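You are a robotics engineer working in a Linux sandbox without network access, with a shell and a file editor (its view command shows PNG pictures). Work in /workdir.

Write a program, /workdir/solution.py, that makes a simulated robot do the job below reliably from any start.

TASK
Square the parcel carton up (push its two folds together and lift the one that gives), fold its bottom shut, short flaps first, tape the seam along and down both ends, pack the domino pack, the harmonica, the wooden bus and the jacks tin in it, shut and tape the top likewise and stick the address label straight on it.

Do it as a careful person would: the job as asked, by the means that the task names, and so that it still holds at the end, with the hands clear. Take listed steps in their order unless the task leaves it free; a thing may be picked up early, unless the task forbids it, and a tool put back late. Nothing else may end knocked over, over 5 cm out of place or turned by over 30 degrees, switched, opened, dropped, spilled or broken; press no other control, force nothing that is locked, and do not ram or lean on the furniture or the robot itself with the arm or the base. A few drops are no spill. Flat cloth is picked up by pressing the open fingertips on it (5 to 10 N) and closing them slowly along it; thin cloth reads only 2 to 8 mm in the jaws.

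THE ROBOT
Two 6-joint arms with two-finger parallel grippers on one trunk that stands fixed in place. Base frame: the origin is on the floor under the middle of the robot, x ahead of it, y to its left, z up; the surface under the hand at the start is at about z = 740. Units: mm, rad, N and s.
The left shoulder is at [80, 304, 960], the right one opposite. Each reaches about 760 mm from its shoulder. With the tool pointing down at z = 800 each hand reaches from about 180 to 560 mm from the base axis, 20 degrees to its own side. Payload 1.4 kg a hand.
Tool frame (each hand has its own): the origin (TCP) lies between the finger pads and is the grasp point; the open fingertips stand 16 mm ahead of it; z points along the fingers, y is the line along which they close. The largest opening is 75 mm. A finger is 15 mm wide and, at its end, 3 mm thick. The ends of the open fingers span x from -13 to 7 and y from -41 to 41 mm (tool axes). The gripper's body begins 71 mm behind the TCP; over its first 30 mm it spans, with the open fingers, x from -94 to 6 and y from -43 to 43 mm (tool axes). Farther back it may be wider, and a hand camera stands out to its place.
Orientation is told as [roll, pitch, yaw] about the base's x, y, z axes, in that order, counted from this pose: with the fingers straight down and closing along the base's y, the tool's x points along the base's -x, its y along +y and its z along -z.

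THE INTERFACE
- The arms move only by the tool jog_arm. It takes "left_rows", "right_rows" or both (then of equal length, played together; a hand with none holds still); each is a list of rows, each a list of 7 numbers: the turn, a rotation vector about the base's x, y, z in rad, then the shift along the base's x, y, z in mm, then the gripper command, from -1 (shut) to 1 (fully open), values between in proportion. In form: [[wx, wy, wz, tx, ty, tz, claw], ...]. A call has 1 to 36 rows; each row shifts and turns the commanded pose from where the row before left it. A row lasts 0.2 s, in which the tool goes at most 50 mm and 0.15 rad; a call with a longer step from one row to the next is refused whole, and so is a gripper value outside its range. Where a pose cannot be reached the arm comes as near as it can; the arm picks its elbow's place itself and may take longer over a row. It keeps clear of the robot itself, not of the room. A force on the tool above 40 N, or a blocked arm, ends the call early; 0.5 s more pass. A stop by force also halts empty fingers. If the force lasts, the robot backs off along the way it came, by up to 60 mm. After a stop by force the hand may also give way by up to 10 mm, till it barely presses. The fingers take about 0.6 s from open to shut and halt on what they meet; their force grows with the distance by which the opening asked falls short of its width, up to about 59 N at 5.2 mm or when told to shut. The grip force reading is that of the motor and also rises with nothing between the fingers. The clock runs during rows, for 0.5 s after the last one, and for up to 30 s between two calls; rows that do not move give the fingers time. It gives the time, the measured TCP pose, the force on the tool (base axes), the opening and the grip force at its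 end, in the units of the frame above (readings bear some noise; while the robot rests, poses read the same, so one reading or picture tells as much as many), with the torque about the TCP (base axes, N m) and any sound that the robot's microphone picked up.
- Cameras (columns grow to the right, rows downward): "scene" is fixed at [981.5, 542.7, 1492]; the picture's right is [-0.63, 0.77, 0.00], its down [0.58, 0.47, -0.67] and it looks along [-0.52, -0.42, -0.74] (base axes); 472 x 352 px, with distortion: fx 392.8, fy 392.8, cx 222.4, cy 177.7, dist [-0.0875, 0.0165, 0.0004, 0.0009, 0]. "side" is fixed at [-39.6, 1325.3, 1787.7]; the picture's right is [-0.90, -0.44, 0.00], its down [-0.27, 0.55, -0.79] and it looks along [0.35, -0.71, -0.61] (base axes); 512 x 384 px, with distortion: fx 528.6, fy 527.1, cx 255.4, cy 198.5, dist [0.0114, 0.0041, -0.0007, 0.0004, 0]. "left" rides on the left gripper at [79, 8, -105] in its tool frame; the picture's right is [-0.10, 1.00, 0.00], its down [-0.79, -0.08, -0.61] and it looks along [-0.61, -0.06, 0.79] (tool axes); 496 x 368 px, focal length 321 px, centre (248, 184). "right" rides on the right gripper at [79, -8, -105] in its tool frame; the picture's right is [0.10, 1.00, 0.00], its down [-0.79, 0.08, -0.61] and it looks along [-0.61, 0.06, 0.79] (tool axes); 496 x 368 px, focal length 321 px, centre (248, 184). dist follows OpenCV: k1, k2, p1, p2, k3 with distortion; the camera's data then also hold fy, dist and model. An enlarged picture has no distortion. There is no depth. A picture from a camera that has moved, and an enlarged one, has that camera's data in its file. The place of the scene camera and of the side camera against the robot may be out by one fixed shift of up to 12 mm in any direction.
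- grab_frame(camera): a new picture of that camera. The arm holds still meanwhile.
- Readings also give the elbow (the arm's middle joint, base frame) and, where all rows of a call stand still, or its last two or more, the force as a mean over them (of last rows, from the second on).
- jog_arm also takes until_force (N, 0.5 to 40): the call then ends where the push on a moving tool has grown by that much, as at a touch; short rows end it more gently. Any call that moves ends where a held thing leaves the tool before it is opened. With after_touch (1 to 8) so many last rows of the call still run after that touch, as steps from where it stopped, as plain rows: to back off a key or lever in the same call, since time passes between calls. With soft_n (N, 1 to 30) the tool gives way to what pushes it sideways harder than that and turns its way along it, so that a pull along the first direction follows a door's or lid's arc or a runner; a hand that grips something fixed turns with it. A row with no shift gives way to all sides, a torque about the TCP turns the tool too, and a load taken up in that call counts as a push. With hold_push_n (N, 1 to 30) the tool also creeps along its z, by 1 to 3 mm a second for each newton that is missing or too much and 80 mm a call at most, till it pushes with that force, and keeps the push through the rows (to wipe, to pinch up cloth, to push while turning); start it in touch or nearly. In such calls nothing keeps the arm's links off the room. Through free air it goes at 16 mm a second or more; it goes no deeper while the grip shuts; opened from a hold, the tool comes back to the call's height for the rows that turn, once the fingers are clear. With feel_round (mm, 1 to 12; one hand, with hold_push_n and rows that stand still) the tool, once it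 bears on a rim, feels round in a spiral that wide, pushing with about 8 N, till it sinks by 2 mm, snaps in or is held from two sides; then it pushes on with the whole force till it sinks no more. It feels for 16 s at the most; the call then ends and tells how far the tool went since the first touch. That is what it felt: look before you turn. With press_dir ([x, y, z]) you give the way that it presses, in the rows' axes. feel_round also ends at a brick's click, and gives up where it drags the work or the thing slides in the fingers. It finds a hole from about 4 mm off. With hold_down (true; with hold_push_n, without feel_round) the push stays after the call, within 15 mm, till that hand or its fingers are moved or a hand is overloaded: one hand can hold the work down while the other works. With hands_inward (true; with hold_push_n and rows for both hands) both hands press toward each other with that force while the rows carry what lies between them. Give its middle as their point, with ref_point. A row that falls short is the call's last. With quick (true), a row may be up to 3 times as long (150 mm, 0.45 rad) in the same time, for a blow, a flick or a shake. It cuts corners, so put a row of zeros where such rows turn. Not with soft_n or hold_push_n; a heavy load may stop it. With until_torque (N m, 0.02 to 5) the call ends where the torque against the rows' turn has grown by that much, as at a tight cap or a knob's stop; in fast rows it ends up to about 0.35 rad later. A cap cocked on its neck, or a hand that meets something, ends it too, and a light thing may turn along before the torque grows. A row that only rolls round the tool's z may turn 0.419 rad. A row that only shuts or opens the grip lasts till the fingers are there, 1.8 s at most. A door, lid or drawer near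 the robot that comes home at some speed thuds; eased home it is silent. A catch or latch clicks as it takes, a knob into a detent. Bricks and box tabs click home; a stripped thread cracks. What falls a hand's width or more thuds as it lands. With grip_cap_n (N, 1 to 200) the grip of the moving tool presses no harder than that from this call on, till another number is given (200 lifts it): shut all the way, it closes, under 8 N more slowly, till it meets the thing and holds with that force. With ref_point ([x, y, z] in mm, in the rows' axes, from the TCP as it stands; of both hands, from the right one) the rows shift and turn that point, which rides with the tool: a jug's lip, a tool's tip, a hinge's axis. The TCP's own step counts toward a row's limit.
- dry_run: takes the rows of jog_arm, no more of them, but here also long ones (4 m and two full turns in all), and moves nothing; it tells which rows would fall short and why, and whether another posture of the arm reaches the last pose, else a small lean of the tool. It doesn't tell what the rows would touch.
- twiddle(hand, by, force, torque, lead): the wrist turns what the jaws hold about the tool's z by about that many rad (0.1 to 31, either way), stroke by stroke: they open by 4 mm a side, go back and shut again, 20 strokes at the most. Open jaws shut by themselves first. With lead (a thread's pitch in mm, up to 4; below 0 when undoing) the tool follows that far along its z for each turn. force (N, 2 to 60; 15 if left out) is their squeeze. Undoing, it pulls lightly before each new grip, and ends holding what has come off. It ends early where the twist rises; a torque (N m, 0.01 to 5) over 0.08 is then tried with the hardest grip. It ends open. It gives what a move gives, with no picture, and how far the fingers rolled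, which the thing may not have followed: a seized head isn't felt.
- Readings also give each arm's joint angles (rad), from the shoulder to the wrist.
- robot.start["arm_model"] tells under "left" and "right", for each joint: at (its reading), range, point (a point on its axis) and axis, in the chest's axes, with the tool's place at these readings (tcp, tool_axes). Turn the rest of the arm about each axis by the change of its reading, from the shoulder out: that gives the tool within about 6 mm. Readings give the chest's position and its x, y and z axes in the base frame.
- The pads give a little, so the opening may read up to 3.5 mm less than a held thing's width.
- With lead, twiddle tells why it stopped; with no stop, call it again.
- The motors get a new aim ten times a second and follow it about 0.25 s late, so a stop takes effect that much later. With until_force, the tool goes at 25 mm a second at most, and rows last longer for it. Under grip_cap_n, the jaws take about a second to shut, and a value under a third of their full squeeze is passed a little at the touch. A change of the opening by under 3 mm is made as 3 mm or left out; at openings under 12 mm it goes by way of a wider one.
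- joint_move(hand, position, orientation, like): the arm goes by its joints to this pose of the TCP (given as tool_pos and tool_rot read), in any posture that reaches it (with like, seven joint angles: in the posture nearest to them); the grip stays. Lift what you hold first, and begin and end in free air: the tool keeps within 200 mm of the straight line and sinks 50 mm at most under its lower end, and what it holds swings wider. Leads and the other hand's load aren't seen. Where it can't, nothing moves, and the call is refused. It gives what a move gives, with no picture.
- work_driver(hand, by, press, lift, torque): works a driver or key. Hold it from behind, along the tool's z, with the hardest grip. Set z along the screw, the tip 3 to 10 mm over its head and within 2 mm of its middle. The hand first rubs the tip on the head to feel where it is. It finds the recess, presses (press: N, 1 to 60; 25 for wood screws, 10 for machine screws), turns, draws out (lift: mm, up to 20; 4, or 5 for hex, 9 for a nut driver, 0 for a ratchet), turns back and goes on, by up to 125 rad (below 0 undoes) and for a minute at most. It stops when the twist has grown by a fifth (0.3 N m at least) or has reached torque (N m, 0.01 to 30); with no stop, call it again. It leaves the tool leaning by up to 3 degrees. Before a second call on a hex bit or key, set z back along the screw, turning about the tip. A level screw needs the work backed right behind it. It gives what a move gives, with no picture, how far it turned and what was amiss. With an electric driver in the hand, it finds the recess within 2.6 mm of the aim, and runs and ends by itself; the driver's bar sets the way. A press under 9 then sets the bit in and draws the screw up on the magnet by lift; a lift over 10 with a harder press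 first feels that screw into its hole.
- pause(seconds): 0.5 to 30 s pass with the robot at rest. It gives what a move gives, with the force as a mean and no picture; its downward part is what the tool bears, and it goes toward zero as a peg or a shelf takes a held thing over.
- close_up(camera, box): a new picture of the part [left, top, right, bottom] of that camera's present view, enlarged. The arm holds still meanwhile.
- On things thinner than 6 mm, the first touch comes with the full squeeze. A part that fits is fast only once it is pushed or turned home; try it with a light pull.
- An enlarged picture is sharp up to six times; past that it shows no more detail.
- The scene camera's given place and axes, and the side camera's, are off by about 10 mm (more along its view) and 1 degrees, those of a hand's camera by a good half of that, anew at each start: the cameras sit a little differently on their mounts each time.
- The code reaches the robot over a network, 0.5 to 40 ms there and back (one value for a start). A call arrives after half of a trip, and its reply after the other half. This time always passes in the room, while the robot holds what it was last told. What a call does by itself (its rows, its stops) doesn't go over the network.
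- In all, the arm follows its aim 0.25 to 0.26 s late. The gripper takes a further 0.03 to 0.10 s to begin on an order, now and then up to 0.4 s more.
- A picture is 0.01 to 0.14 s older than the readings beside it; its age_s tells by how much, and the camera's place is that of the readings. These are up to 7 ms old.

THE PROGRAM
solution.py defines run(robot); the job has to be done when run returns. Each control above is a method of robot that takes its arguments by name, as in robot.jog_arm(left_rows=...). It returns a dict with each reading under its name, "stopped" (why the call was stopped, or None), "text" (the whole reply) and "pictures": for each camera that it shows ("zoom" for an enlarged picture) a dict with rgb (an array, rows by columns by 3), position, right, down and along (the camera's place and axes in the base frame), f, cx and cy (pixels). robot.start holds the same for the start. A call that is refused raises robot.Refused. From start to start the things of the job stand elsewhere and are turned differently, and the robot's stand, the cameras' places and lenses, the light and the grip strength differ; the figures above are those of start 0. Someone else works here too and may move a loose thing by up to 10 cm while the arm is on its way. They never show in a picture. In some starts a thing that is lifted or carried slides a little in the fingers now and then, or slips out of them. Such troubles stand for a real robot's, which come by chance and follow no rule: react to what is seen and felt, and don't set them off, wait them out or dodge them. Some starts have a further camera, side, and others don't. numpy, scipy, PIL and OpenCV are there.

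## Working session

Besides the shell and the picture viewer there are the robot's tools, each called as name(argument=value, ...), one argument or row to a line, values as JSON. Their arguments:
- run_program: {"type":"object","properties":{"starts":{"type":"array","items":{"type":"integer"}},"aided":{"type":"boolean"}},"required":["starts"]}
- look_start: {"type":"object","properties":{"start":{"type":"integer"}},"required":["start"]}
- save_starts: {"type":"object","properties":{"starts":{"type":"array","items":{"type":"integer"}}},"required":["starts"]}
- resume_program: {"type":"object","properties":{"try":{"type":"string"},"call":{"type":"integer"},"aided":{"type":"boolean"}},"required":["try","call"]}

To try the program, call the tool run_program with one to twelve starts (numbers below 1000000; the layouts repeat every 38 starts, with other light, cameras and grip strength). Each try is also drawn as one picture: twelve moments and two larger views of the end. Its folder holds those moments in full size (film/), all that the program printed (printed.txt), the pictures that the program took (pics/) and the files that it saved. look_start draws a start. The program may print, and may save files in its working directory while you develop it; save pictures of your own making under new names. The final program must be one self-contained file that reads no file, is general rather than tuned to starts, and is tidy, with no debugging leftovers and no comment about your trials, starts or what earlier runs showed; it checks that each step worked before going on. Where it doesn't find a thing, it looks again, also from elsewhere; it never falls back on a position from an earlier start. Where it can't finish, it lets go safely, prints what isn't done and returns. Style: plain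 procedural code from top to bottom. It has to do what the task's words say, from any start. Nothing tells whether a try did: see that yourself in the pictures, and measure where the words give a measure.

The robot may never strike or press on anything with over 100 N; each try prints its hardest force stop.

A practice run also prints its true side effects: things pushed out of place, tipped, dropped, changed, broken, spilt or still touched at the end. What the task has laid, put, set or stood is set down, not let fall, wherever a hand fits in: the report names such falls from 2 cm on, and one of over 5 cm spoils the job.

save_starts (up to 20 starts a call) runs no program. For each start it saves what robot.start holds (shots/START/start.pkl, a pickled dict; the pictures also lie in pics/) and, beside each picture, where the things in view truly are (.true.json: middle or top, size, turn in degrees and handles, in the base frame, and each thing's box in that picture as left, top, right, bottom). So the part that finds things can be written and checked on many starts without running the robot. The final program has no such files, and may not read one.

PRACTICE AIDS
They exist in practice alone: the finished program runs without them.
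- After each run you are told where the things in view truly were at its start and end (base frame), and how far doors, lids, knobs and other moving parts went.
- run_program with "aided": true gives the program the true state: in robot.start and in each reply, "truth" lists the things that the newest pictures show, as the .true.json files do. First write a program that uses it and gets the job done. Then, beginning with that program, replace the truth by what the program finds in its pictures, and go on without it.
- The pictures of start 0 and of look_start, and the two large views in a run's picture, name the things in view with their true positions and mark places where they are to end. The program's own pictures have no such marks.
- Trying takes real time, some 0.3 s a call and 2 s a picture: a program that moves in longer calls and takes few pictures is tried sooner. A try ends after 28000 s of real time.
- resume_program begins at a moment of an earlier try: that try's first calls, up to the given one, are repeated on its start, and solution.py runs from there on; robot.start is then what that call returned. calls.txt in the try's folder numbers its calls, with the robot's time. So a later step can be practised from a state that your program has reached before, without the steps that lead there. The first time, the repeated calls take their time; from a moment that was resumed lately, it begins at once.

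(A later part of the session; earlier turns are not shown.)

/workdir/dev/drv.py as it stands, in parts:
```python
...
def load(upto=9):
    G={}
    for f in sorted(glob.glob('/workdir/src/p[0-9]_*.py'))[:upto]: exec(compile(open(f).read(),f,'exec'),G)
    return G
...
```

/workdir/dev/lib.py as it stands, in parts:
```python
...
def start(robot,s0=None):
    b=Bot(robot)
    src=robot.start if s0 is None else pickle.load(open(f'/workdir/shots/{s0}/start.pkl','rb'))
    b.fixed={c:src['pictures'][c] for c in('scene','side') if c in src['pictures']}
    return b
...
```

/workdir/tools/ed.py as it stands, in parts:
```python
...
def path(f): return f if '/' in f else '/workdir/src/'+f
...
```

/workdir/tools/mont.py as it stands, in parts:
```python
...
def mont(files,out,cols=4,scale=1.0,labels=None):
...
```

run_program(
  starts=[52,45,67,71,40,72,46,50],
  aided=true,
)

```text
start 52: the program ran to its end; ended at 801 s after 307 calls; force stops 1, the hardest at 54 N; side effects: none; picture: runs/093_start52/film.png
truly, at the start (base frame, mm): parcel carton middle [353.0, 120.0, 751.0], turned -91.0 degrees; domino pack middle [242.0, 479.0, 763.0], turned -151.0 degrees; parcel carton inside top [313.0, 121.0, 827.0], turned -91.0 degrees; harmonica middle [219.0, 308.0, 759.0], turned -77.0 degrees; wooden bus middle [288.0, -402.0, 764.0], turned 35.0 degrees; jacks tin middle [335.0, 373.0, 763.0], turned -4.0 degrees; address label middle [426.0, 354.0, 824.0], turned -91.0 degrees; parcel carton back bottom flap middle [266.0, -28.0, 760.0], turned to 0.0 degrees (shut 90.0, open 0.0); parcel carton back wall middle [349.0, -30.0, 760.0], turned to 178.0 degrees (shut 90.0, open 0.0); packing board middle [351.0, 45.0, 744.0], turned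 -91.0 degrees; parcel carton front bottom flap middle [269.0, 122.0, 751.0], turned to 0.0 degrees (shut 90.0, open 0.0); parcel carton left bottom flap middle [274.0, 157.0, 757.0], turned to 0.0 degrees (shut 90.0, open 0.0); parcel carton back top flap middle [433.0, -32.0, 760.0], turned to 0.0 degrees (shut 90.0, open 0.0); parcel carton left wall middle [354.0, 155.0, 757.0], turned to 2.0 degrees (shut 90.0, open 0.0); label feeder middle [459.0, 353.0, 786.0], turned -91.0 degrees; parcel carton front top flap middle [437.0, 118.0, 751.0], turned to 0.0 degrees (shut 90.0, open 0.0)
truly, at the end (base frame, mm): parcel carton middle [353.0, 73.0, 870.0], turned -172.0 degrees; domino pack middle [242.0, 479.0, 763.0], turned -151.0 degrees; parcel carton inside top [364.0, -3.0, 910.0], turned -172.0 degrees; harmonica middle [219.0, 309.0, 759.0], turned -77.0 degrees; wooden bus middle [288.0, -402.0, 764.0], turned 35.0 degrees; jacks tin middle [335.0, 373.0, 763.0], turned -4.0 degrees; address label middle [427.0, 356.0, 824.0], turned -92.0 degrees; parcel carton front bottom flap middle [358.0, 35.0, 916.0], turned to 90.3 degrees (shut 90.0, open 0.0); parcel carton right bottom flap middle [288.0, -15.0, 910.0], turned to 92.8 degrees (shut 90.0, open 0.0); parcel carton back bottom flap middle [364.0, -42.0, 916.0], turned to 90.3 degrees (shut 90.0, open 0.0); parcel carton back wall middle [369.0, -80.0, 870.0], turned to 92.3 degrees (shut 90.0, open 0.0); parcel carton right wall middle [250.0, -19.0, 870.0], turned to 87.7 degrees (shut 90.0, open 0.0); parcel carton left bottom flap middle [434.0, 9.0, 912.0], turned to 91.0 degrees (shut 90.0, open 0.0); parcel carton left wall middle [472.0, 13.0, 870.0], turned to 87.7 degrees (shut 90.0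, open 0.0); parcel carton front top flap middle [353.0, 72.0, 787.0], turned to 1.2 degrees (shut 90.0, open 0.0); parcel carton right top flap middle [250.0, -19.0, 791.0], turned to -0.0 degrees (shut 90.0, open 0.0)
truly, parts that move: parcel carton back bottom flap turns from 90 (shut) to 0 (open) degrees: 0 at the start, -8.4 to 90.4 on the way, 90.3 at the end; parcel carton back wall turns from 90 (shut) to 0 (open) degrees: 178 at the start, 49.3 to 178 on the way, 92.3 at the end; parcel carton front bottom flap turns from 90 (shut) to 0 (open) degrees: 0 at the start, -2.6 to 90.4 on the way, 90.3 at the end; parcel carton left bottom flap turns from 90 (shut) to 0 (open) degrees: 0 at the start, -0.7 to 153.2 on the way, 91 at the end; parcel carton back top flap turns from 90 (shut) to 0 (open) degrees: 0 at the start, -3.2 to 3.6 on the way, 0.2 at the end; parcel carton left wall turns from 90 (shut) to 0 (open) degrees: 2 at the start, 2 to 130.7 on the way, 87.7 at the end; parcel carton front top flap turns from 90 (shut) to 0 (open) degrees: 0 at the start, 0 to 5.5 on the way, 1.2 at the end; parcel carton left top flap turns from 90 (shut) to 0 (open) degrees: 0 at the start, 0 to 0 on the way, 0 at the end
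[181] Could not tape the bottom: the tape gun cannot be taken
[224] Could not tape the bottom: the tape gun cannot be taken
[290] Could not tape the bottom: stopped in row 3 (right hand): the force on the tool passed its limit at 54 N (the readings are from af
FAILED tape the bottom

start 45: the program ran to its end; ended at 1389 s after 475 calls; force stops 0; side effects: none; picture: runs/093_start45/film.png
truly, at the start (base frame, mm): parcel carton middle [490.0, 146.0, 751.0], turned -100.0 degrees; domino pack middle [393.0, 511.0, 763.0], turned -15.0 degrees; parcel carton inside top [451.0, 153.0, 827.0], turned -100.0 degrees; harmonica middle [372.0, 359.0, 759.0], turned 104.0 degrees; wooden bus middle [542.0, -334.0, 764.0], turned 3.0 degrees; jacks tin middle [494.0, 369.0, 763.0], turned -81.0 degrees; address label middle [572.0, 405.0, 824.0], turned -89.0 degrees; parcel carton back bottom flap middle [380.0, 14.0, 760.0], turned to 0.0 degrees (shut 90.0, open 0.0); parcel carton back wall middle [462.0, -1.0, 760.0], turned to 178.0 degrees (shut 90.0, open 0.0); parcel carton front bottom flap middle [407.0, 161.0, 751.0], turned to 0.0 degrees (shut 90.0, open 0.0); parcel carton left bottom flap middle [417.0, 195.0, 757.0], turned to 0.0 degrees (shut 90.0, open 0.0); packing board middle [507.0, 94.0, 744.0], turned -89.0 degrees; parcel carton back top flap middle [545.0, -16.0, 760.0], turned to 0.0 degrees (shut 90.0, open 0.0); parcel carton left wall middle [496.0, 181.0, 757.0], turned to 2.0 degrees (shut 90.0, open 0.0); red tape gun middle [494.0, -207.0, 778.0], turned 3.0 degrees; parcel carton front top flap middle [572.0, 131.0, 751.0], turned to 0.0 degrees (shut 90.0, open 0.0)
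truly, at the end (base frame, mm): parcel carton middle [440.0, 74.0, 796.0], turned 13.0 degrees; domino pack middle [464.0, -1.0, 770.0], turned 13.0 degrees; parcel carton inside top [458.0, -1.0, 757.0], turned 13.0 degrees; harmonica middle [475.0, -45.0, 766.0], turned 14.0 degrees; wooden bus middle [450.0, 42.0, 767.0], turned 15.0 degrees; jacks tin middle [466.0, -1.0, 798.0], turned 38.0 degrees; address label middle [457.0, 30.0, 844.0], turned -77.0 degrees; label feeder middle [605.0, 405.0, 786.0], turned -89.0 degrees; red tape gun middle [504.0, -196.0, 778.0], turned -1.0 degrees; parcel carton front top flap middle [449.0, 37.0, 842.0], turned to 90.4 degrees (shut 90.0, open 0.0); parcel carton back top flap middle [473.0, -37.0, 842.0], turned to 90.3 degrees (shut 90.0, open 0.0); parcel carton back wall middle [482.0, -74.0, 796.0], turned to 92.6 degrees (shut 90.0, open 0.0); parcel carton left top flap middle [389.0, -16.0, 836.0], turned to 93.5 degrees (shut 90.0, open 0.0); teal painting shirt middle [481.0, 679.0, 772.0], its own corners (two of the hem, then the upper outer ends) [[396.0, 665.0, 742.0], [473.0, 683.0, 741.0], [529.0, 581.0, 741.0], [424.0, 753.0, 741.0]], the middle of its top edge [571.0, 652.0, 742.0], 20% lying open; parcel carton left wall middle [352.0, -26.0, 796.0], turned to 87.4 degrees (shut 90.0, open 0.0)
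truly, parts that move: parcel carton back bottom flap turns from 90 (shut) to 0 (open) degrees: 0 at the start, -5.2 to 90.4 on the way, 90 at the end; parcel carton back wall turns from 90 (shut) to 0 (open) degrees: 178 at the start, 48.4 to 178 on the way, 92.6 at the end; parcel carton front bottom flap turns from 90 (shut) to 0 (open) degrees: 0 at the start, -0.5 to 90.4 on the way, 90 at the end; parcel carton left bottom flap turns from 90 (shut) to 0 (open) degrees: 0 at the start, -1.2 to 154.1 on the way, 89.7 at the end; parcel carton back top flap turns from 90 (shut) to 0 (open) degrees: 0 at the start, -2.4 to 90.4 on the way, 90.3 at the end; parcel carton left wall turns from 90 (shut) to 0 (open) degrees: 2 at the start, 2 to 131.6 on the way, 87.4 at the end; parcel carton front top flap turns from 90 (shut) to 0 (open) degrees: 0 at the start, 0 to 90.4 on the way, 90.4 at the end; parcel carton left top flap turns from 90 (shut) to 0 (open) degrees: 0 at the start, 0 to 156.7 on the way, 93.5 at the end
[377] Could not tape the top: the seam is not taped from end to end
[473] The label lies 1 degrees off the seam's line.

start 67: the program ran to its end; ended at 1302 s after 425 calls; force stops 0; side effects: none; picture: runs/093_start67/film.png
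truly, at the start (base frame, mm): parcel carton middle [401.0, 2.0, 751.0], turned -90.0 degrees; domino pack middle [280.0, 343.0, 763.0], turned 138.0 degrees; parcel carton inside top [362.0, 2.0, 827.0], turned -90.0 degrees; harmonica middle [276.0, 143.0, 759.0], turned 8.0 degrees; wooden bus middle [451.0, -513.0, 764.0], turned -1.0 degrees; jacks tin middle [397.0, 240.0, 763.0], turned -90.0 degrees; address label middle [470.0, 237.0, 824.0], turned -90.0 degrees; label feeder middle [503.0, 237.0, 786.0], turned -90.0 degrees; parcel carton left bottom flap middle [322.0, 37.0, 757.0], turned to 0.0 degrees (shut 90.0, open 0.0); parcel carton left wall middle [402.0, 37.0, 757.0], turned to 2.0 degrees (shut 90.0, open 0.0); parcel carton back bottom flap middle [317.0, -148.0, 760.0], turned to 0.0 degrees (shut 90.0, open 0.0); parcel carton front bottom flap middle [318.0, 2.0, 751.0], turned to 0.0 degrees (shut 90.0, open 0.0); parcel carton left top flap middle [481.0, 37.0, 757.0], turned to 0.0 degrees (shut 90.0, open 0.0); parcel carton back wall middle [401.0, -148.0, 760.0], turned to 178.0 degrees (shut 90.0, open 0.0); parcel carton front top flap middle [485.0, 2.0, 751.0], turned to 0.0 degrees (shut 90.0, open 0.0); packing board middle [401.0, -73.0, 744.0], turned -90.0 degrees
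truly, at the end (base frame, mm): parcel carton middle [388.0, -10.0, 796.0], turned 23.0 degrees; domino pack middle [423.0, -81.0, 770.0], turned -156.0 degrees; parcel carton inside top [417.0, -81.0, 757.0], turned 23.0 degrees; harmonica middle [439.0, -129.0, 766.0], turned 23.0 degrees; jacks tin middle [426.0, -81.0, 798.0], turned -65.0 degrees; address label middle [411.0, -52.0, 844.0], turned -72.0 degrees; red tape gun middle [390.0, -377.0, 778.0], turned 1.0 degrees; teal painting shirt middle [381.0, 529.0, 772.0], its own corners (two of the hem, then the upper outer ends) [[296.0, 515.0, 742.0], [373.0, 533.0, 741.0], [429.0, 431.0, 741.0], [324.0, 603.0, 741.0]], the middle of its top edge [471.0, 502.0, 742.0], 20% lying open; label feeder middle [503.0, 237.0, 786.0], turned -90.0 degrees; parcel carton left top flap middle [351.0, -106.0, 836.0], turned to 93.0 degrees (shut 90.0, open 0.0); parcel carton back top flap middle [438.0, -114.0, 842.0], turned to 90.3 degrees (shut 90.0, open 0.0); parcel carton left wall middle [317.0, -122.0, 796.0], turned to 87.5 degrees (shut 90.0, open 0.0); parcel carton back wall middle [453.0, -149.0, 796.0], turned to 92.5 degrees (shut 90.0, open 0.0); parcel carton front top flap middle [402.0, -45.0, 842.0], turned to 90.4 degrees (shut 90.0, open 0.0); parcel carton left bottom flap middle [352.0, -106.0, 754.0], turned to 89.7 degrees (shut 90.0, open 0.0); parcel carton back bottom flap middle [438.0, -114.0, 751.0], turned to 90.0 degrees (shut 90.0, open 0.0)
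truly, parts that move: parcel carton left bottom flap turns from 90 (shut) to 0 (open) degrees: 0 at the start, -1 to 155.8 on the way, 89.7 at the end; parcel carton left wall turns from 90 (shut) to 0 (open) degrees: 2 at the start, 2 to 131.2 on the way, 87.5 at the end; parcel carton back bottom flap turns from 90 (shut) to 0 (open) degrees: 0 at the start, -5.5 to 90.4 on the way, 90 at the end; parcel carton front bottom flap turns from 90 (shut) to 0 (open) degrees: 0 at the start, -0.6 to 90.4 on the way, 90 at the end; parcel carton left top flap turns from 90 (shut) to 0 (open) degrees: 0 at the start, 0 to 155.6 on the way, 93 at the end; parcel carton back wall turns from 90 (shut) to 0 (open) degrees: 178 at the start, 48.8 to 178 on the way, 92.5 at the end; parcel carton front top flap turns from 90 (shut) to 0 (open) degrees: 0 at the start, 0 to 90.4 on the way, 90.4 at the end; parcel carton back top flap turns from 90 (shut) to 0 (open) degrees: 0 at the start, -2.1 to 90.4 on the way, 90.3 at the end
[423] The label lies 4 degrees off the seam's line.

start 71: the program ran to its end; ended at 1396 s after 479 calls; force stops 0; side effects: none; picture: runs/093_start71/film.png
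truly, at the start (base frame, mm): parcel carton middle [512.0, 85.0, 751.0], turned -92.0 degrees; domino pack middle [406.0, 405.0, 763.0], turned -179.0 degrees; parcel carton inside top [473.0, 87.0, 827.0], turned -92.0 degrees; harmonica middle [397.0, 311.0, 759.0], turned 91.0 degrees; wooden bus middle [484.0, -413.0, 764.0], turned -119.0 degrees; jacks tin middle [501.0, 321.0, 763.0], turned 19.0 degrees; address label middle [612.0, 332.0, 824.0], turned -91.0 degrees; parcel carton back bottom flap middle [424.0, -62.0, 760.0], turned to 0.0 degrees (shut 90.0, open 0.0); parcel carton right bottom flap middle [427.0, -97.0, 753.0], turned to -0.0 degrees (shut 90.0, open 0.0); parcel carton front bottom flap middle [429.0, 88.0, 751.0], turned to 0.0 degrees (shut 90.0, open 0.0); parcel carton left bottom flap middle [434.0, 123.0, 757.0], turned to 0.0 degrees (shut 90.0, open 0.0); parcel carton back wall middle [508.0, -65.0, 760.0], turned to 178.0 degrees (shut 90.0, open 0.0); parcel carton right wall middle [506.0, -100.0, 753.0], turned to 2.0 degrees (shut 90.0, open 0.0); parcel carton left wall middle [513.0, 120.0, 757.0], turned to 2.0 degrees (shut 90.0, open 0.0); packing board middle [541.0, 23.0, 744.0], turned -91.0 degrees; parcel carton back top flap middle [591.0, -67.0, 760.0], turned to 0.0 degrees (shut 90.0, open 0.0)
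truly, at the end (base frame, mm): parcel carton middle [404.0, -4.0, 796.0], turned 19.0 degrees; parcel carton inside top [428.0, -76.0, 757.0], turned 19.0 degrees; harmonica middle [443.0, -119.0, 766.0], turned 21.0 degrees; wooden bus middle [415.0, -28.0, 767.0], turned -153.0 degrees; jacks tin middle [434.0, -73.0, 798.0], turned -70.0 degrees; address label middle [421.0, -28.0, 844.0], turned -73.0 degrees; parcel carton left top flap middle [361.0, -97.0, 836.0], turned to 92.7 degrees (shut 90.0, open 0.0); parcel carton back top flap middle [446.0, -111.0, 842.0], turned to 90.3 degrees (shut 90.0, open 0.0); parcel carton back wall middle [458.0, -147.0, 796.0], turned to 92.5 degrees (shut 90.0, open 0.0); parcel carton left wall middle [325.0, -111.0, 796.0], turned to 87.5 degrees (shut 90.0, open 0.0); red tape gun middle [550.0, -273.0, 778.0], turned -1.0 degrees; parcel carton front top flap middle [416.0, -40.0, 842.0], turned to 90.4 degrees (shut 90.0, open 0.0); label feeder middle [646.0, 332.0, 786.0], turned -91.0 degrees; parcel carton left bottom flap middle [361.0, -97.0, 754.0], turned to 89.7 degrees (shut 90.0, open 0.0); teal painting shirt middle [531.0, 629.0, 772.0], its own corners (two of the hem, then the upper outer ends) [[446.0, 615.0, 742.0], [523.0, 633.0, 741.0], [579.0, 531.0, 741.0], [474.0, 703.0, 741.0]], the middle of its top edge [621.0, 602.0, 742.0], 20% lying open; parcel carton back bottom flap middle [446.0, -111.0, 751.0], turned to 90.0 degrees (shut 90.0, open 0.0)
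truly, parts that move: parcel carton back bottom flap turns from 90 (shut) to 0 (open) degrees: 0 at the start, -5 to 90.4 on the way, 90 at the end; parcel carton right bottom flap turns from 90 (shut) to 0 (open) degrees: -0 at the start, -0.4 to 156.1 on the way, 89.7 at the end; parcel carton front bottom flap turns from 90 (shut) to 0 (open) degrees: 0 at the start, -0.7 to 90.4 on the way, 90 at the end; parcel carton left bottom flap turns from 90 (shut) to 0 (open) degrees: 0 at the start, -1.3 to 156 on the way, 89.7 at the end; parcel carton back wall turns from 90 (shut) to 0 (open) degrees: 178 at the start, 48.2 to 178 on the way, 92.5 at the end; parcel carton right wall turns from 90 (shut) to 0 (open) degrees: 2 at the start, 2 to 131.8 on the way, 87.5 at the end; parcel carton left wall turns from 90 (shut) to 0 (open) degrees: 2 at the start, 2 to 131.8 on the way, 87.5 at the end; parcel carton back top flap turns from 90 (shut) to 0 (open) degrees: 0 at the start, -0.9 to 90.4 on the way, 90.3 at the end
[206] Could not pack the wooden bus: stopped in row 4 (right hand): the held thing left the tool; the commanded pose is now the measured
[209] The wooden bus has slipped from the fingers.
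[382] Could not tape the top: the seam is not taped from end to end
[477] The label lies 2 degrees off the seam's line.

start 40: the program ran to its end; ended at 1536 s after 525 calls; force stops 0; side effects: none; picture: runs/093_start40/film.png
truly, at the start (base frame, mm): parcel carton middle [419.0, 5.0, 751.0], turned -89.0 degrees; domino pack middle [262.0, 297.0, 763.0], turned -21.0 degrees; parcel carton inside top [380.0, 4.0, 827.0], turned -89.0 degrees; harmonica middle [245.0, 158.0, 759.0], turned -58.0 degrees; wooden bus middle [367.0, -495.0, 764.0], turned 146.0 degrees; jacks tin middle [364.0, 254.0, 763.0], turned 39.0 degrees; address label middle [485.0, 241.0, 824.0], turned -89.0 degrees; parcel carton back bottom flap middle [337.0, -146.0, 760.0], turned to 0.0 degrees (shut 90.0, open 0.0); parcel carton front bottom flap middle [336.0, 4.0, 751.0], turned to 0.0 degrees (shut 90.0, open 0.0); parcel carton left bottom flap middle [339.0, 39.0, 757.0], turned to 0.0 degrees (shut 90.0, open 0.0); parcel carton back wall middle [421.0, -145.0, 760.0], turned to 178.0 degrees (shut 90.0, open 0.0); packing board middle [420.0, -70.0, 744.0], turned -89.0 degrees; parcel carton left wall middle [419.0, 40.0, 757.0], turned to 2.0 degrees (shut 90.0, open 0.0); label feeder middle [518.0, 241.0, 786.0], turned -89.0 degrees; parcel carton back top flap middle [505.0, -144.0, 760.0], turned to 0.0 degrees (shut 90.0, open 0.0); parcel carton front top flap middle [503.0, 6.0, 751.0], turned to 0.0 degrees (shut 90.0, open 0.0)
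truly, at the end (base frame, mm): parcel carton middle [420.0, -14.0, 796.0], turned 20.0 degrees; domino pack middle [453.0, -86.0, 770.0], turned 20.0 degrees; parcel carton inside top [446.0, -86.0, 757.0], turned 20.0 degrees; harmonica middle [468.0, -134.0, 766.0], turned 20.0 degrees; wooden bus middle [432.0, -45.0, 767.0], turned -157.0 degrees; jacks tin middle [452.0, -86.0, 798.0], turned 171.0 degrees; address label middle [439.0, -63.0, 844.0], turned -74.0 degrees; red tape gun middle [426.0, -378.0, 778.0], turned 2.0 degrees; teal painting shirt middle [381.0, 529.0, 772.0], its own corners (two of the hem, then the upper outer ends) [[296.0, 515.0, 742.0], [373.0, 533.0, 741.0], [429.0, 431.0, 741.0], [324.0, 603.0, 741.0]], the middle of its top edge [471.0, 502.0, 742.0], 20% lying open; parcel carton left top flap middle [379.0, -109.0, 836.0], turned to 92.7 degrees (shut 90.0, open 0.0); label feeder middle [518.0, 241.0, 786.0], turned -89.0 degrees; parcel carton back top flap middle [465.0, -120.0, 842.0], turned to 90.3 degrees (shut 90.0, open 0.0); parcel carton left wall middle [344.0, -123.0, 796.0], turned to 87.4 degrees (shut 90.0, open 0.0); parcel carton back wall middle [479.0, -156.0, 796.0], turned to 92.6 degrees (shut 90.0, open 0.0); parcel carton front top flap middle [433.0, -50.0, 842.0], turned to 90.4 degrees (shut 90.0, open 0.0); parcel carton left bottom flap middle [379.0, -109.0, 754.0], turned to 89.7 degrees (shut 90.0, open 0.0)
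truly, parts that move: parcel carton back bottom flap turns from 90 (shut) to 0 (open) degrees: 0 at the start, -5 to 90.4 on the way, 90 at the end; parcel carton front bottom flap turns from 90 (shut) to 0 (open) degrees: 0 at the start, -0.8 to 90.4 on the way, 90 at the end; parcel carton left bottom flap turns from 90 (shut) to 0 (open) degrees: 0 at the start, -1.6 to 154.4 on the way, 89.7 at the end; parcel carton back wall turns from 90 (shut) to 0 (open) degrees: 178 at the start, 48.2 to 178 on the way, 92.6 at the end; parcel carton left wall turns from 90 (shut) to 0 (open) degrees: 2 at the start, 2 to 131.8 on the way, 87.4 at the end; parcel carton back top flap turns from 90 (shut) to 0 (open) degrees: 0 at the start, -2.2 to 90.4 on the way, 90.3 at the end; parcel carton front top flap turns from 90 (shut) to 0 (open) degrees: 0 at the start, 0 to 90.4 on the way, 90.4 at the end; parcel carton left top flap turns from 90 (shut) to 0 (open) degrees: 0 at the start, 0 to 155.4 on the way, 92.7 at the end
[48] Could not clear the board: stopped in row 6 (left hand): the held thing left the tool; the commanded pose is now the measured one
[49] The harmonica has slipped from the fingers.
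[279] Could not pack the domino pack: stopped in row 4 (left hand): the held thing left the tool; the commanded pose is now the measured
[280] The domino pack has slipped from the fingers.
[426] Could not tape the top: the seam is not taped from end to end
[523] The label lies 4 degrees off the seam's line.

start 72: the program ran to its end; ended at 786 s after 262 calls; force stops 0; side effects: none; picture: runs/093_start72/film.png
truly, at the start (base frame, mm): parcel carton middle [515.0, 4.0, 751.0], turned -90.0 degrees; domino pack middle [377.0, 316.0, 763.0], turned -138.0 degrees; parcel carton inside top [476.0, 4.0, 827.0], turned -90.0 degrees; harmonica middle [385.0, 179.0, 759.0], turned -77.0 degrees; wooden bus middle [547.0, -499.0, 764.0], turned 2.0 degrees; jacks tin middle [474.0, 209.0, 763.0], turned -80.0 degrees; address label middle [582.0, 239.0, 824.0], turned -90.0 degrees; parcel carton back bottom flap middle [432.0, -146.0, 760.0], turned to 0.0 degrees (shut 90.0, open 0.0); parcel carton front bottom flap middle [431.0, 4.0, 751.0], turned to 0.0 degrees (shut 90.0, open 0.0); parcel carton right bottom flap middle [436.0, -181.0, 753.0], turned to -0.0 degrees (shut 90.0, open 0.0); parcel carton left bottom flap middle [435.0, 39.0, 757.0], turned to 0.0 degrees (shut 90.0, open 0.0); teal painting shirt middle [481.0, 529.0, 772.0], its own corners (two of the hem, then the upper outer ends) [[396.0, 515.0, 742.0], [473.0, 533.0, 741.0], [529.0, 431.0, 741.0], [424.0, 603.0, 741.0]], the middle of its top edge [571.0, 502.0, 742.0], 20% lying open; parcel carton back wall middle [516.0, -146.0, 760.0], turned to 178.0 degrees (shut 90.0, open 0.0); packing board middle [516.0, -71.0, 744.0], turned -90.0 degrees;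 parcel carton left wall middle [515.0, 39.0, 757.0], turned to 2.0 degrees (shut 90.0, open 0.0); parcel carton back top flap middle [600.0, -146.0, 760.0], turned to 0.0 degrees (shut 90.0, open 0.0)
truly, at the end (base frame, mm): parcel carton middle [403.0, -2.0, 870.0], turned -165.0 degrees; domino pack middle [377.0, 316.0, 763.0], turned -138.0 degrees; parcel carton inside top [422.0, -76.0, 910.0], turned -165.0 degrees; harmonica middle [385.0, 179.0, 759.0], turned -77.0 degrees; wooden bus middle [548.0, -499.0, 764.0], turned 2.0 degrees; jacks tin middle [475.0, 209.0, 763.0], turned -80.0 degrees; address label middle [583.0, 239.0, 824.0], turned -90.0 degrees; parcel carton front bottom flap middle [413.0, -39.0, 916.0], turned to 90.4 degrees (shut 90.0, open 0.0); parcel carton right bottom flap middle [348.0, -97.0, 910.0], turned to 92.6 degrees (shut 90.0, open 0.0); parcel carton back bottom flap middle [426.0, -115.0, 916.0], turned to 90.3 degrees (shut 90.0, open 0.0); parcel carton right wall middle [311.0, -105.0, 870.0], turned to 87.4 degrees (shut 90.0, open 0.0); parcel carton back wall middle [436.0, -152.0, 870.0], turned to 92.6 degrees (shut 90.0, open 0.0); parcel carton left bottom flap middle [490.0, -57.0, 910.0], turned to 93.3 degrees (shut 90.0, open 0.0); parcel carton left wall middle [527.0, -49.0, 870.0], turned to 87.4 degrees (shut 90.0, open 0.0); parcel carton front top flap middle [403.0, -2.0, 787.0], turned to 0.1 degrees (shut 90.0, open 0.0); parcel carton right top flap middle [311.0, -105.0, 791.0], turned to 0.1 degrees (shut 90.0, open 0.0)
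truly, parts that move: parcel carton back bottom flap turns from 90 (shut) to 0 (open) degrees: 0 at the start, -4.3 to 90.4 on the way, 90.3 at the end; parcel carton front bottom flap turns from 90 (shut) to 0 (open) degrees: 0 at the start, -0.7 to 90.4 on the way, 90.4 at the end; parcel carton right bottom flap turns from 90 (shut) to 0 (open) degrees: -0 at the start, -0.1 to 155.6 on the way, 92.6 at the end; parcel carton left bottom flap turns from 90 (shut) to 0 (open) degrees: 0 at the start, -0.5 to 156.5 on the way, 93.3 at the end; parcel carton back wall turns from 90 (shut) to 0 (open) degrees: 178 at the start, 50.1 to 178 on the way, 92.6 at the end; parcel carton left wall turns from 90 (shut) to 0 (open) degrees: 2 at the start, 2 to 129.9 on the way, 87.4 at the end; parcel carton back top flap turns from 90 (shut) to 0 (open) degrees: 0 at the start, -2.1 to 4.5 on the way, 1.6 at the end; parcel carton left top flap turns from 90 (shut) to 0 (open) degrees: 0 at the start, 0 to 0 on the way, 0 at the end
[147] Could not tape the bottom: stopped in row 9 (right hand): the held thing left the tool; the commanded pose is now the measured one
[150] The gun has slipped from the fingers.
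[201] Could not tape the bottom: the seam is not taped from end to end
[253] Could not tape the bottom: the seam is not taped from end to end
FAILED tape the bottom

start 46: the program ran to its end; ended at 1430 s after 482 calls; force stops 0; side effects: none; picture: runs/093_start46/film.png
truly, at the start (base frame, mm): parcel carton middle [460.0, 7.0, 751.0], turned -91.0 degrees; domino pack middle [360.0, 336.0, 763.0], turned -15.0 degrees; parcel carton inside top [420.0, 7.0, 827.0], turned -91.0 degrees; harmonica middle [304.0, 18.0, 759.0], turned 97.0 degrees; wooden bus middle [570.0, -515.0, 764.0], turned -41.0 degrees; jacks tin middle [476.0, 356.0, 763.0], turned 163.0 degrees; address label middle [533.0, 240.0, 824.0], turned -91.0 degrees; parcel carton back bottom flap middle [373.0, -141.0, 760.0], turned to 0.0 degrees (shut 90.0, open 0.0); parcel carton front bottom flap middle [376.0, 8.0, 751.0], turned to 0.0 degrees (shut 90.0, open 0.0); parcel carton left bottom flap middle [381.0, 43.0, 757.0], turned to 0.0 degrees (shut 90.0, open 0.0); parcel carton back wall middle [456.0, -143.0, 760.0], turned to 178.0 degrees (shut 90.0, open 0.0); packing board middle [458.0, -68.0, 744.0], turned -91.0 degrees; parcel carton left wall middle [461.0, 42.0, 757.0], turned to 2.0 degrees (shut 90.0, open 0.0); parcel carton back top flap middle [540.0, -145.0, 760.0], turned to 0.0 degrees (shut 90.0, open 0.0); parcel carton front top flap middle [544.0, 5.0, 751.0], turned to 0.0 degrees (shut 90.0, open 0.0); parcel carton left top flap middle [540.0, 40.0, 757.0], turned to 0.0 degrees (shut 90.0, open 0.0)
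truly, at the end (base frame, mm): parcel carton middle [425.0, -8.0, 796.0], turned 19.0 degrees; domino pack middle [455.0, -81.0, 770.0], turned 19.0 degrees; parcel carton inside top [449.0, -81.0, 757.0], turned 19.0 degrees; harmonica middle [474.0, -124.0, 766.0], turned -160.0 degrees; wooden bus middle [434.0, -39.0, 767.0], turned 23.0 degrees; jacks tin middle [458.0, -84.0, 798.0], turned 142.0 degrees; address label middle [444.0, -48.0, 844.0], turned -71.0 degrees; red tape gun middle [457.0, -372.0, 778.0], turned -1.0 degrees; teal painting shirt middle [431.0, 529.0, 772.0], its own corners (two of the hem, then the upper outer ends) [[346.0, 515.0, 742.0], [423.0, 533.0, 741.0], [479.0, 431.0, 741.0], [374.0, 603.0, 741.0]], the middle of its top edge [521.0, 502.0, 742.0], 20% lying open; parcel carton left top flap middle [381.0, -102.0, 836.0], turned to 92.7 degrees (shut 90.0, open 0.0); parcel carton back top flap middle [466.0, -116.0, 842.0], turned to 90.3 degrees (shut 90.0, open 0.0); parcel carton left wall middle [346.0, -116.0, 796.0], turned to 88.1 degrees (shut 90.0, open 0.0); parcel carton back wall middle [478.0, -152.0, 796.0], turned to 91.9 degrees (shut 90.0, open 0.0); label feeder middle [566.0, 239.0, 786.0], turned -91.0 degrees; parcel carton front top flap middle [437.0, -44.0, 842.0], turned to 90.4 degrees (shut 90.0, open 0.0); parcel carton left bottom flap middle [381.0, -102.0, 754.0], turned to 89.7 degrees (shut 90.0, open 0.0)
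truly, parts that move: parcel carton back bottom flap turns from 90 (shut) to 0 (open) degrees: 0 at the start, -5 to 90.4 on the way, 90 at the end; parcel carton front bottom flap turns from 90 (shut) to 0 (open) degrees: 0 at the start, -0.6 to 90.4 on the way, 90 at the end; parcel carton left bottom flap turns from 90 (shut) to 0 (open) degrees: 0 at the start, -0.4 to 154.9 on the way, 89.7 at the end; parcel carton back wall turns from 90 (shut) to 0 (open) degrees: 178 at the start, 50.2 to 178 on the way, 91.9 at the end; parcel carton left wall turns from 90 (shut) to 0 (open) degrees: 2 at the start, 2 to 129.8 on the way, 88.1 at the end; parcel carton back top flap turns from 90 (shut) to 0 (open) degrees: 0 at the start, -0.8 to 90.4 on the way, 90.3 at the end; parcel carton front top flap turns from 90 (shut) to 0 (open) degrees: 0 at the start, -0.5 to 90.4 on the way, 90.4 at the end; parcel carton left top flap turns from 90 (shut) to 0 (open) degrees: 0 at the start, 0 to 155.4 on the way, 92.7 at the end
[183] Could not tape the bottom: the seam is not taped from end to end
[480] The label lies 0 degrees off the seam's line.

start 50: the program ran to its end; ended at 1354 s after 448 calls; force stops 0; side effects: none; picture: runs/093_start50/film.png
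truly, at the start (base frame, mm): parcel carton middle [422.0, 154.0, 751.0], turned -92.0 degrees; domino pack middle [306.0, 440.0, 763.0], turned -8.0 degrees; parcel carton inside top [382.0, 156.0, 827.0], turned -92.0 degrees; harmonica middle [291.0, 337.0, 759.0], turned -143.0 degrees; wooden bus middle [488.0, -358.0, 764.0], turned -6.0 degrees; jacks tin middle [413.0, 374.0, 763.0], turned -158.0 degrees; address label middle [497.0, 387.0, 824.0], turned -92.0 degrees; parcel carton back bottom flap middle [333.0, 7.0, 760.0], turned to 0.0 degrees (shut 90.0, open 0.0); parcel carton back wall middle [417.0, 5.0, 760.0], turned to 178.0 degrees (shut 90.0, open 0.0); parcel carton front bottom flap middle [338.0, 157.0, 751.0], turned to 0.0 degrees (shut 90.0, open 0.0); packing board middle [419.0, 79.0, 744.0], turned -92.0 degrees; parcel carton left bottom flap middle [343.0, 192.0, 757.0], turned to 0.0 degrees (shut 90.0, open 0.0); parcel carton left wall middle [423.0, 190.0, 757.0], turned to 2.0 degrees (shut 90.0, open 0.0); parcel carton back top flap middle [501.0, 2.0, 760.0], turned to 0.0 degrees (shut 90.0, open 0.0); teal painting shirt middle [381.0, 679.0, 772.0], its own corners (two of the hem, then the upper outer ends) [[296.0, 665.0, 742.0], [373.0, 683.0, 741.0], [429.0, 581.0, 741.0], [324.0, 753.0, 741.0]], the middle of its top edge [471.0, 652.0, 742.0], 20% lying open; parcel carton front top flap middle [505.0, 152.0, 751.0], turned to 0.0 degrees (shut 90.0, open 0.0)
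truly, at the end (base frame, mm): parcel carton middle [394.0, 18.0, 796.0], turned 21.0 degrees; parcel carton inside top [422.0, -53.0, 757.0], turned 21.0 degrees; jacks tin middle [428.0, -53.0, 798.0], turned 88.0 degrees; address label middle [366.0, -69.0, 844.0], turned -103.0 degrees; red tape gun middle [405.0, -217.0, 778.0], turned -2.0 degrees; label feeder middle [530.0, 386.0, 786.0], turned -92.0 degrees; parcel carton left top flap middle [356.0, -78.0, 836.0], turned to 92.8 degrees (shut 90.0, open 0.0); parcel carton back top flap middle [442.0, -87.0, 842.0], turned to 90.3 degrees (shut 90.0, open 0.0); parcel carton back wall middle [456.0, -122.0, 796.0], turned to 92.5 degrees (shut 90.0, open 0.0); parcel carton left wall middle [321.0, -93.0, 796.0], turned to 87.5 degrees (shut 90.0, open 0.0); teal painting shirt middle [381.0, 679.0, 772.0], its own corners (two of the hem, then the upper outer ends) [[296.0, 665.0, 742.0], [373.0, 683.0, 741.0], [429.0, 581.0, 741.0], [324.0, 753.0, 741.0]], the middle of its top edge [471.0, 652.0, 742.0], 20% lying open; parcel carton front top flap middle [408.0, -17.0, 842.0], turned to 90.4 degrees (shut 90.0, open 0.0); parcel carton left bottom flap middle [356.0, -78.0, 754.0], turned to 89.7 degrees (shut 90.0, open 0.0); parcel carton back bottom flap middle [442.0, -87.0, 751.0], turned to 90.0 degrees (shut 90.0, open 0.0); packing board middle [420.0, 80.0, 744.0], turned -92.0 degrees; parcel carton right top flap middle [494.0, -26.0, 836.0], turned to 93.0 degrees (shut 90.0, open 0.0)
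truly, parts that move: parcel carton back bottom flap turns from 90 (shut) to 0 (open) degrees: 0 at the start, -9 to 90.4 on the way, 90 at the end; parcel carton back wall turns from 90 (shut) to 0 (open) degrees: 178 at the start, 48.1 to 178 on the way, 92.5 at the end; parcel carton front bottom flap turns from 90 (shut) to 0 (open) degrees: 0 at the start, -0.4 to 90.4 on the way, 90 at the end; parcel carton left bottom flap turns from 90 (shut) to 0 (open) degrees: 0 at the start, -0.1 to 153.3 on the way, 89.7 at the end; parcel carton left wall turns from 90 (shut) to 0 (open) degrees: 2 at the start, 2 to 131.9 on the way, 87.5 at the end; parcel carton back top flap turns from 90 (shut) to 0 (open) degrees: 0 at the start, -1.5 to 90.4 on the way, 90.3 at the end; parcel carton front top flap turns from 90 (shut) to 0 (open) degrees: 0 at the start, -1.2 to 90.4 on the way, 90.4 at the end; parcel carton left top flap turns from 90 (shut) to 0 (open) degrees: 0 at the start, 0 to 155.2 on the way, 92.8 at the end
[348] Could not tape the top: there is no free way for the right hand
[446] The label lies 34 degrees off the seam's line.
```

```bash
cd /workdir
cat > tools/tp.py <<'E'
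"""taping summary"""
import sys,glob,re
for f in sorted(glob.glob(f'/workdir/runs/{sys.argv[1]}_*/log.txt')):
    s=re.search(r'start(\d+)',f)[1];o=None
    if len(sys.argv)>2 and s not in sys.argv[2].split(','): continue
    for l in open(f):
        m=re.match(r'\[(\d+)\] held gun q\S+ (\[.*?\])',l)
        if m: o=f'{s}:{m[1]} '+''.join(m[2].split()[0:0])+str([round(float(x)) for x in m[2][1:-1].split()]).replace(' ','')
        if o is None: continue
        if 'heard' in l and l.startswith('  ['): o+=' '+''.join(w[0].upper() for w in re.findall('rip|snap|thud',l))
        m=re.match(r'\[\d+\] roller q\S+ along (\S+) side (\S+) up (\S+) psi (\S+)',l)
        if m: o+=' (%.0f,%.0f,%.0f,%.0f)'%(*map(float,m.groups()[:3]),100*float(m[4]))
        m=re.match(r'\[(\d+)\] seam q\S+ (.*)',l)
        if m: print(o,'@'+m[1],m[2].replace('.','').replace('  ',' '));o=None
        elif l.startswith('!!'): print(o,l[:90].strip());o=None
E
python3 tools/tp.py 093
```

```text
40:190 [-2,0,4] (-122,-1,-40,37) R (-123,2,-2,44) RR (-79,4,6,64) RRRRR (99,2,7,85) (124,3,-36,88) RS (124,2,-38,62) (142,-2,50,79) @217 [78 15 63 78]
40:399 [0,0,4] (-120,-3,-40,36) R (-123,2,-6,44) RR (-81,2,7,65) RRRRR (94,-1,10,87) R (125,1,-40,87) RSRSRSRS (125,4,-40,62) (144,1,45,78) @426 [75 14 67 77]
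40:451 [-3,0,4] (-119,-2,-42,36) R (-123,0,-5,44) RR (-78,0,6,64) RRRRR (96,-0,9,87) R (126,2,-40,87) RS (127,2,-40,62) (144,2,47,78) @478 [73 17 68 77]
45:139 [1,2,1] (-119,-4,-38,37) (-120,-1,-2,44) RR (-83,4,10,66) RRRRR (99,-3,9,87) (124,6,-43,87) S (125,3,-41,61) (144,-2,46,78) @166 [77 33 44 77]
45:351 [-1,2,1] (-119,-3,-40,36) R (-123,-0,-2,44) RR (-80,2,7,65) RRRRR (98,-1,10,88) RR (124,7,-42,88) S (124,6,-40,63) (147,0,45,78) @377 [78 19 62 77]
45:402 [0,2,0] (-120,-4,-41,36) R (-124,-2,-4,44) RR (-82,3,8,66) RRRRR (96,-1,10,88) R (123,7,-44,87) S (124,4,-41,63) (147,-1,45,77) @428 [77 17 62 77]
46:156 [2,3,8] (-115,-8,-38,35) R (-120,-2,-2,43) RR (-82,1,10,65) R R RRR (97,-1,10,86) (129,1,-40,86) S (129,1,-40,59) (140,-0,54,80) @183 [-61 15 66 77]
46:208 [1,3,0] (-122,-1,-37,37) R (-125,4,-2,44) RR (-80,2,9,65) RRRRR (95,2,11,87) (124,4,-40,88) RS (125,4,-39,62) (141,1,52,80) @235 [74 17 70 77]
46:408 [0,3,0] (-122,-2,-41,37) R (-125,2,-6,44) RR (-79,-0,6,65) RRRRRR (96,-2,10,87) (124,3,-40,88) RS (124,2,-41,63) (145,0,46,78) @435 [66 20 75 77]
50:152 [3,3,5] (-122,-2,-40,38) R (-123,1,-2,45) RR (-86,6,9,67) RRRRR (96,-2,10,87) (125,0,-40,87) RS (126,0,-40,62) (141,-4,53,80) @179 [78 26 53 77]
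50:375 [1,1,4] (-121,-2,-40,37) R (-125,1,0,45) RR (-78,-0,9,64) RRRRR (96,-1,11,86) RR (124,2,-38,87) RS (124,2,-36,62) (138,-4,55,80) @402 [78 20 60 78]
52:269 [2,4,3] (-120,-3,-40,36) R (-121,-2,-0,44) RR (-82,3,8,66) RRRRR (85,7,9,100) RR (85,-1,10,116) R (63,-5,12,96) (57,-8,12,88) R (49,-12,12,79) R (116,0,66,104) S !! [290] Could not tape the bottom: stopped in row 3 (right hand): the force on the tool p
67:148 [-1,0,4] (-124,-1,-39,38) R (-126,2,-1,45) RR (-79,2,9,65) RRRRR (98,1,9,85) (124,2,-37,88) S (125,1,-36,63) (142,2,52,79) @175 [ 6 12 56 76]
67:351 [-2,0,3] (-124,1,-42,38) R (-126,4,-3,45) RR (-82,4,8,65) RRRRR (93,1,10,87) RR (121,2,-39,89) RS (123,2,-40,62) (142,-1,46,79) @378 [70 20 63 77]
71:138 [-2,0,-1] (-117,-4,-38,36) R (-120,-1,-1,44) R (-80,4,10,65) RRRRR (98,-4,9,87) (127,-1,-43,86) S (127,-0,-40,61) (142,-5,49,78) @165 [78 62 22 77]
71:355 [-2,0,-3] (-121,-1,-38,37) R (-125,2,-0,45) RR (-81,3,10,65) RRRRR (94,1,13,87) R (123,6,-37,87) RS (123,4,-36,63) (141,2,52,80) @382 [79 61 27 77]
71:406 [-2,0,-2] (-119,-1,-42,36) R (-123,2,0,44) RR (-79,2,10,65) RRRRR (94,-0,13,87) RR (126,2,-38,86) S (126,1,-37,61) (140,1,53,79) @432 [79 58 32 77]
72:174 [-3,0,2] (-120,-3,-41,36) (-122,-0,-4,43) RR (-86,4,9,67) RRRRR (96,-2,8,86) R (126,-5,-41,86) S (128,-5,-39,60) (137,-4,51,80) @201 [78 25 58 77]
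72:226 [-5,0,1] (-122,-1,-38,38) R (-124,-0,1,45) R (-77,1,7,64) R R RRRRRR (100,1,7,85) (121,2,-35,88) RS (122,-1,-36,63) (140,-6,55,80) @253 [78 22 63 77]
```

```bash
cd /workdir; grep -h -B1 'seam q' runs/093_*/log.txt | grep carton | sed 's/.*fl \(\[.*\]\) | err.*/\1/' | tr '\n' ' '; RAW=1 python3 tools/ov.py 3 0.66 093_46:183:1 093_67:175:1 093_72:201:1 093_46:183:0 093_67:175:0 093_72:201:0; python3 - <<'E'
import cv2,pickle,sys
sys.path.insert(0,'/workdir/tools');from mont import mont
ims=[cv2.imdecode(pickle.load(open(f'/workdir/runs/093_start{s}/rep/{n}_carton.pkl','rb'))['views'][k]['rgb'],1)[:245,60:420,::-1].copy() for k in(1,0) for s,n in((46,183),(67,175),(72,201))]
mont(ims,'/workdir/v/a.png',3,.92,['46','67','72']*2)
E
```

```text
[90. 90. 81. 83.] [90. 90. 43. 80.] [87. 90. 80. 79.] [90. 90. 79. 79.] [90. 90. 69. 81.] [86. 87. 82. 77.] [90. 90. 80. 79.] [91. 93. 77. 82.] [90. 90. 76. 82.] [90. 90. 86. 85.] [91. 89. 78. 79.] [90. 90. 85. 86.] [90. 90. 79. 83.] [90. 90. 76. 77.] [90. 90. 66. 79.] [90. 90. 83. 81.] [89. 89. 70. 79.] [92. 89. 71. 82.] 
```

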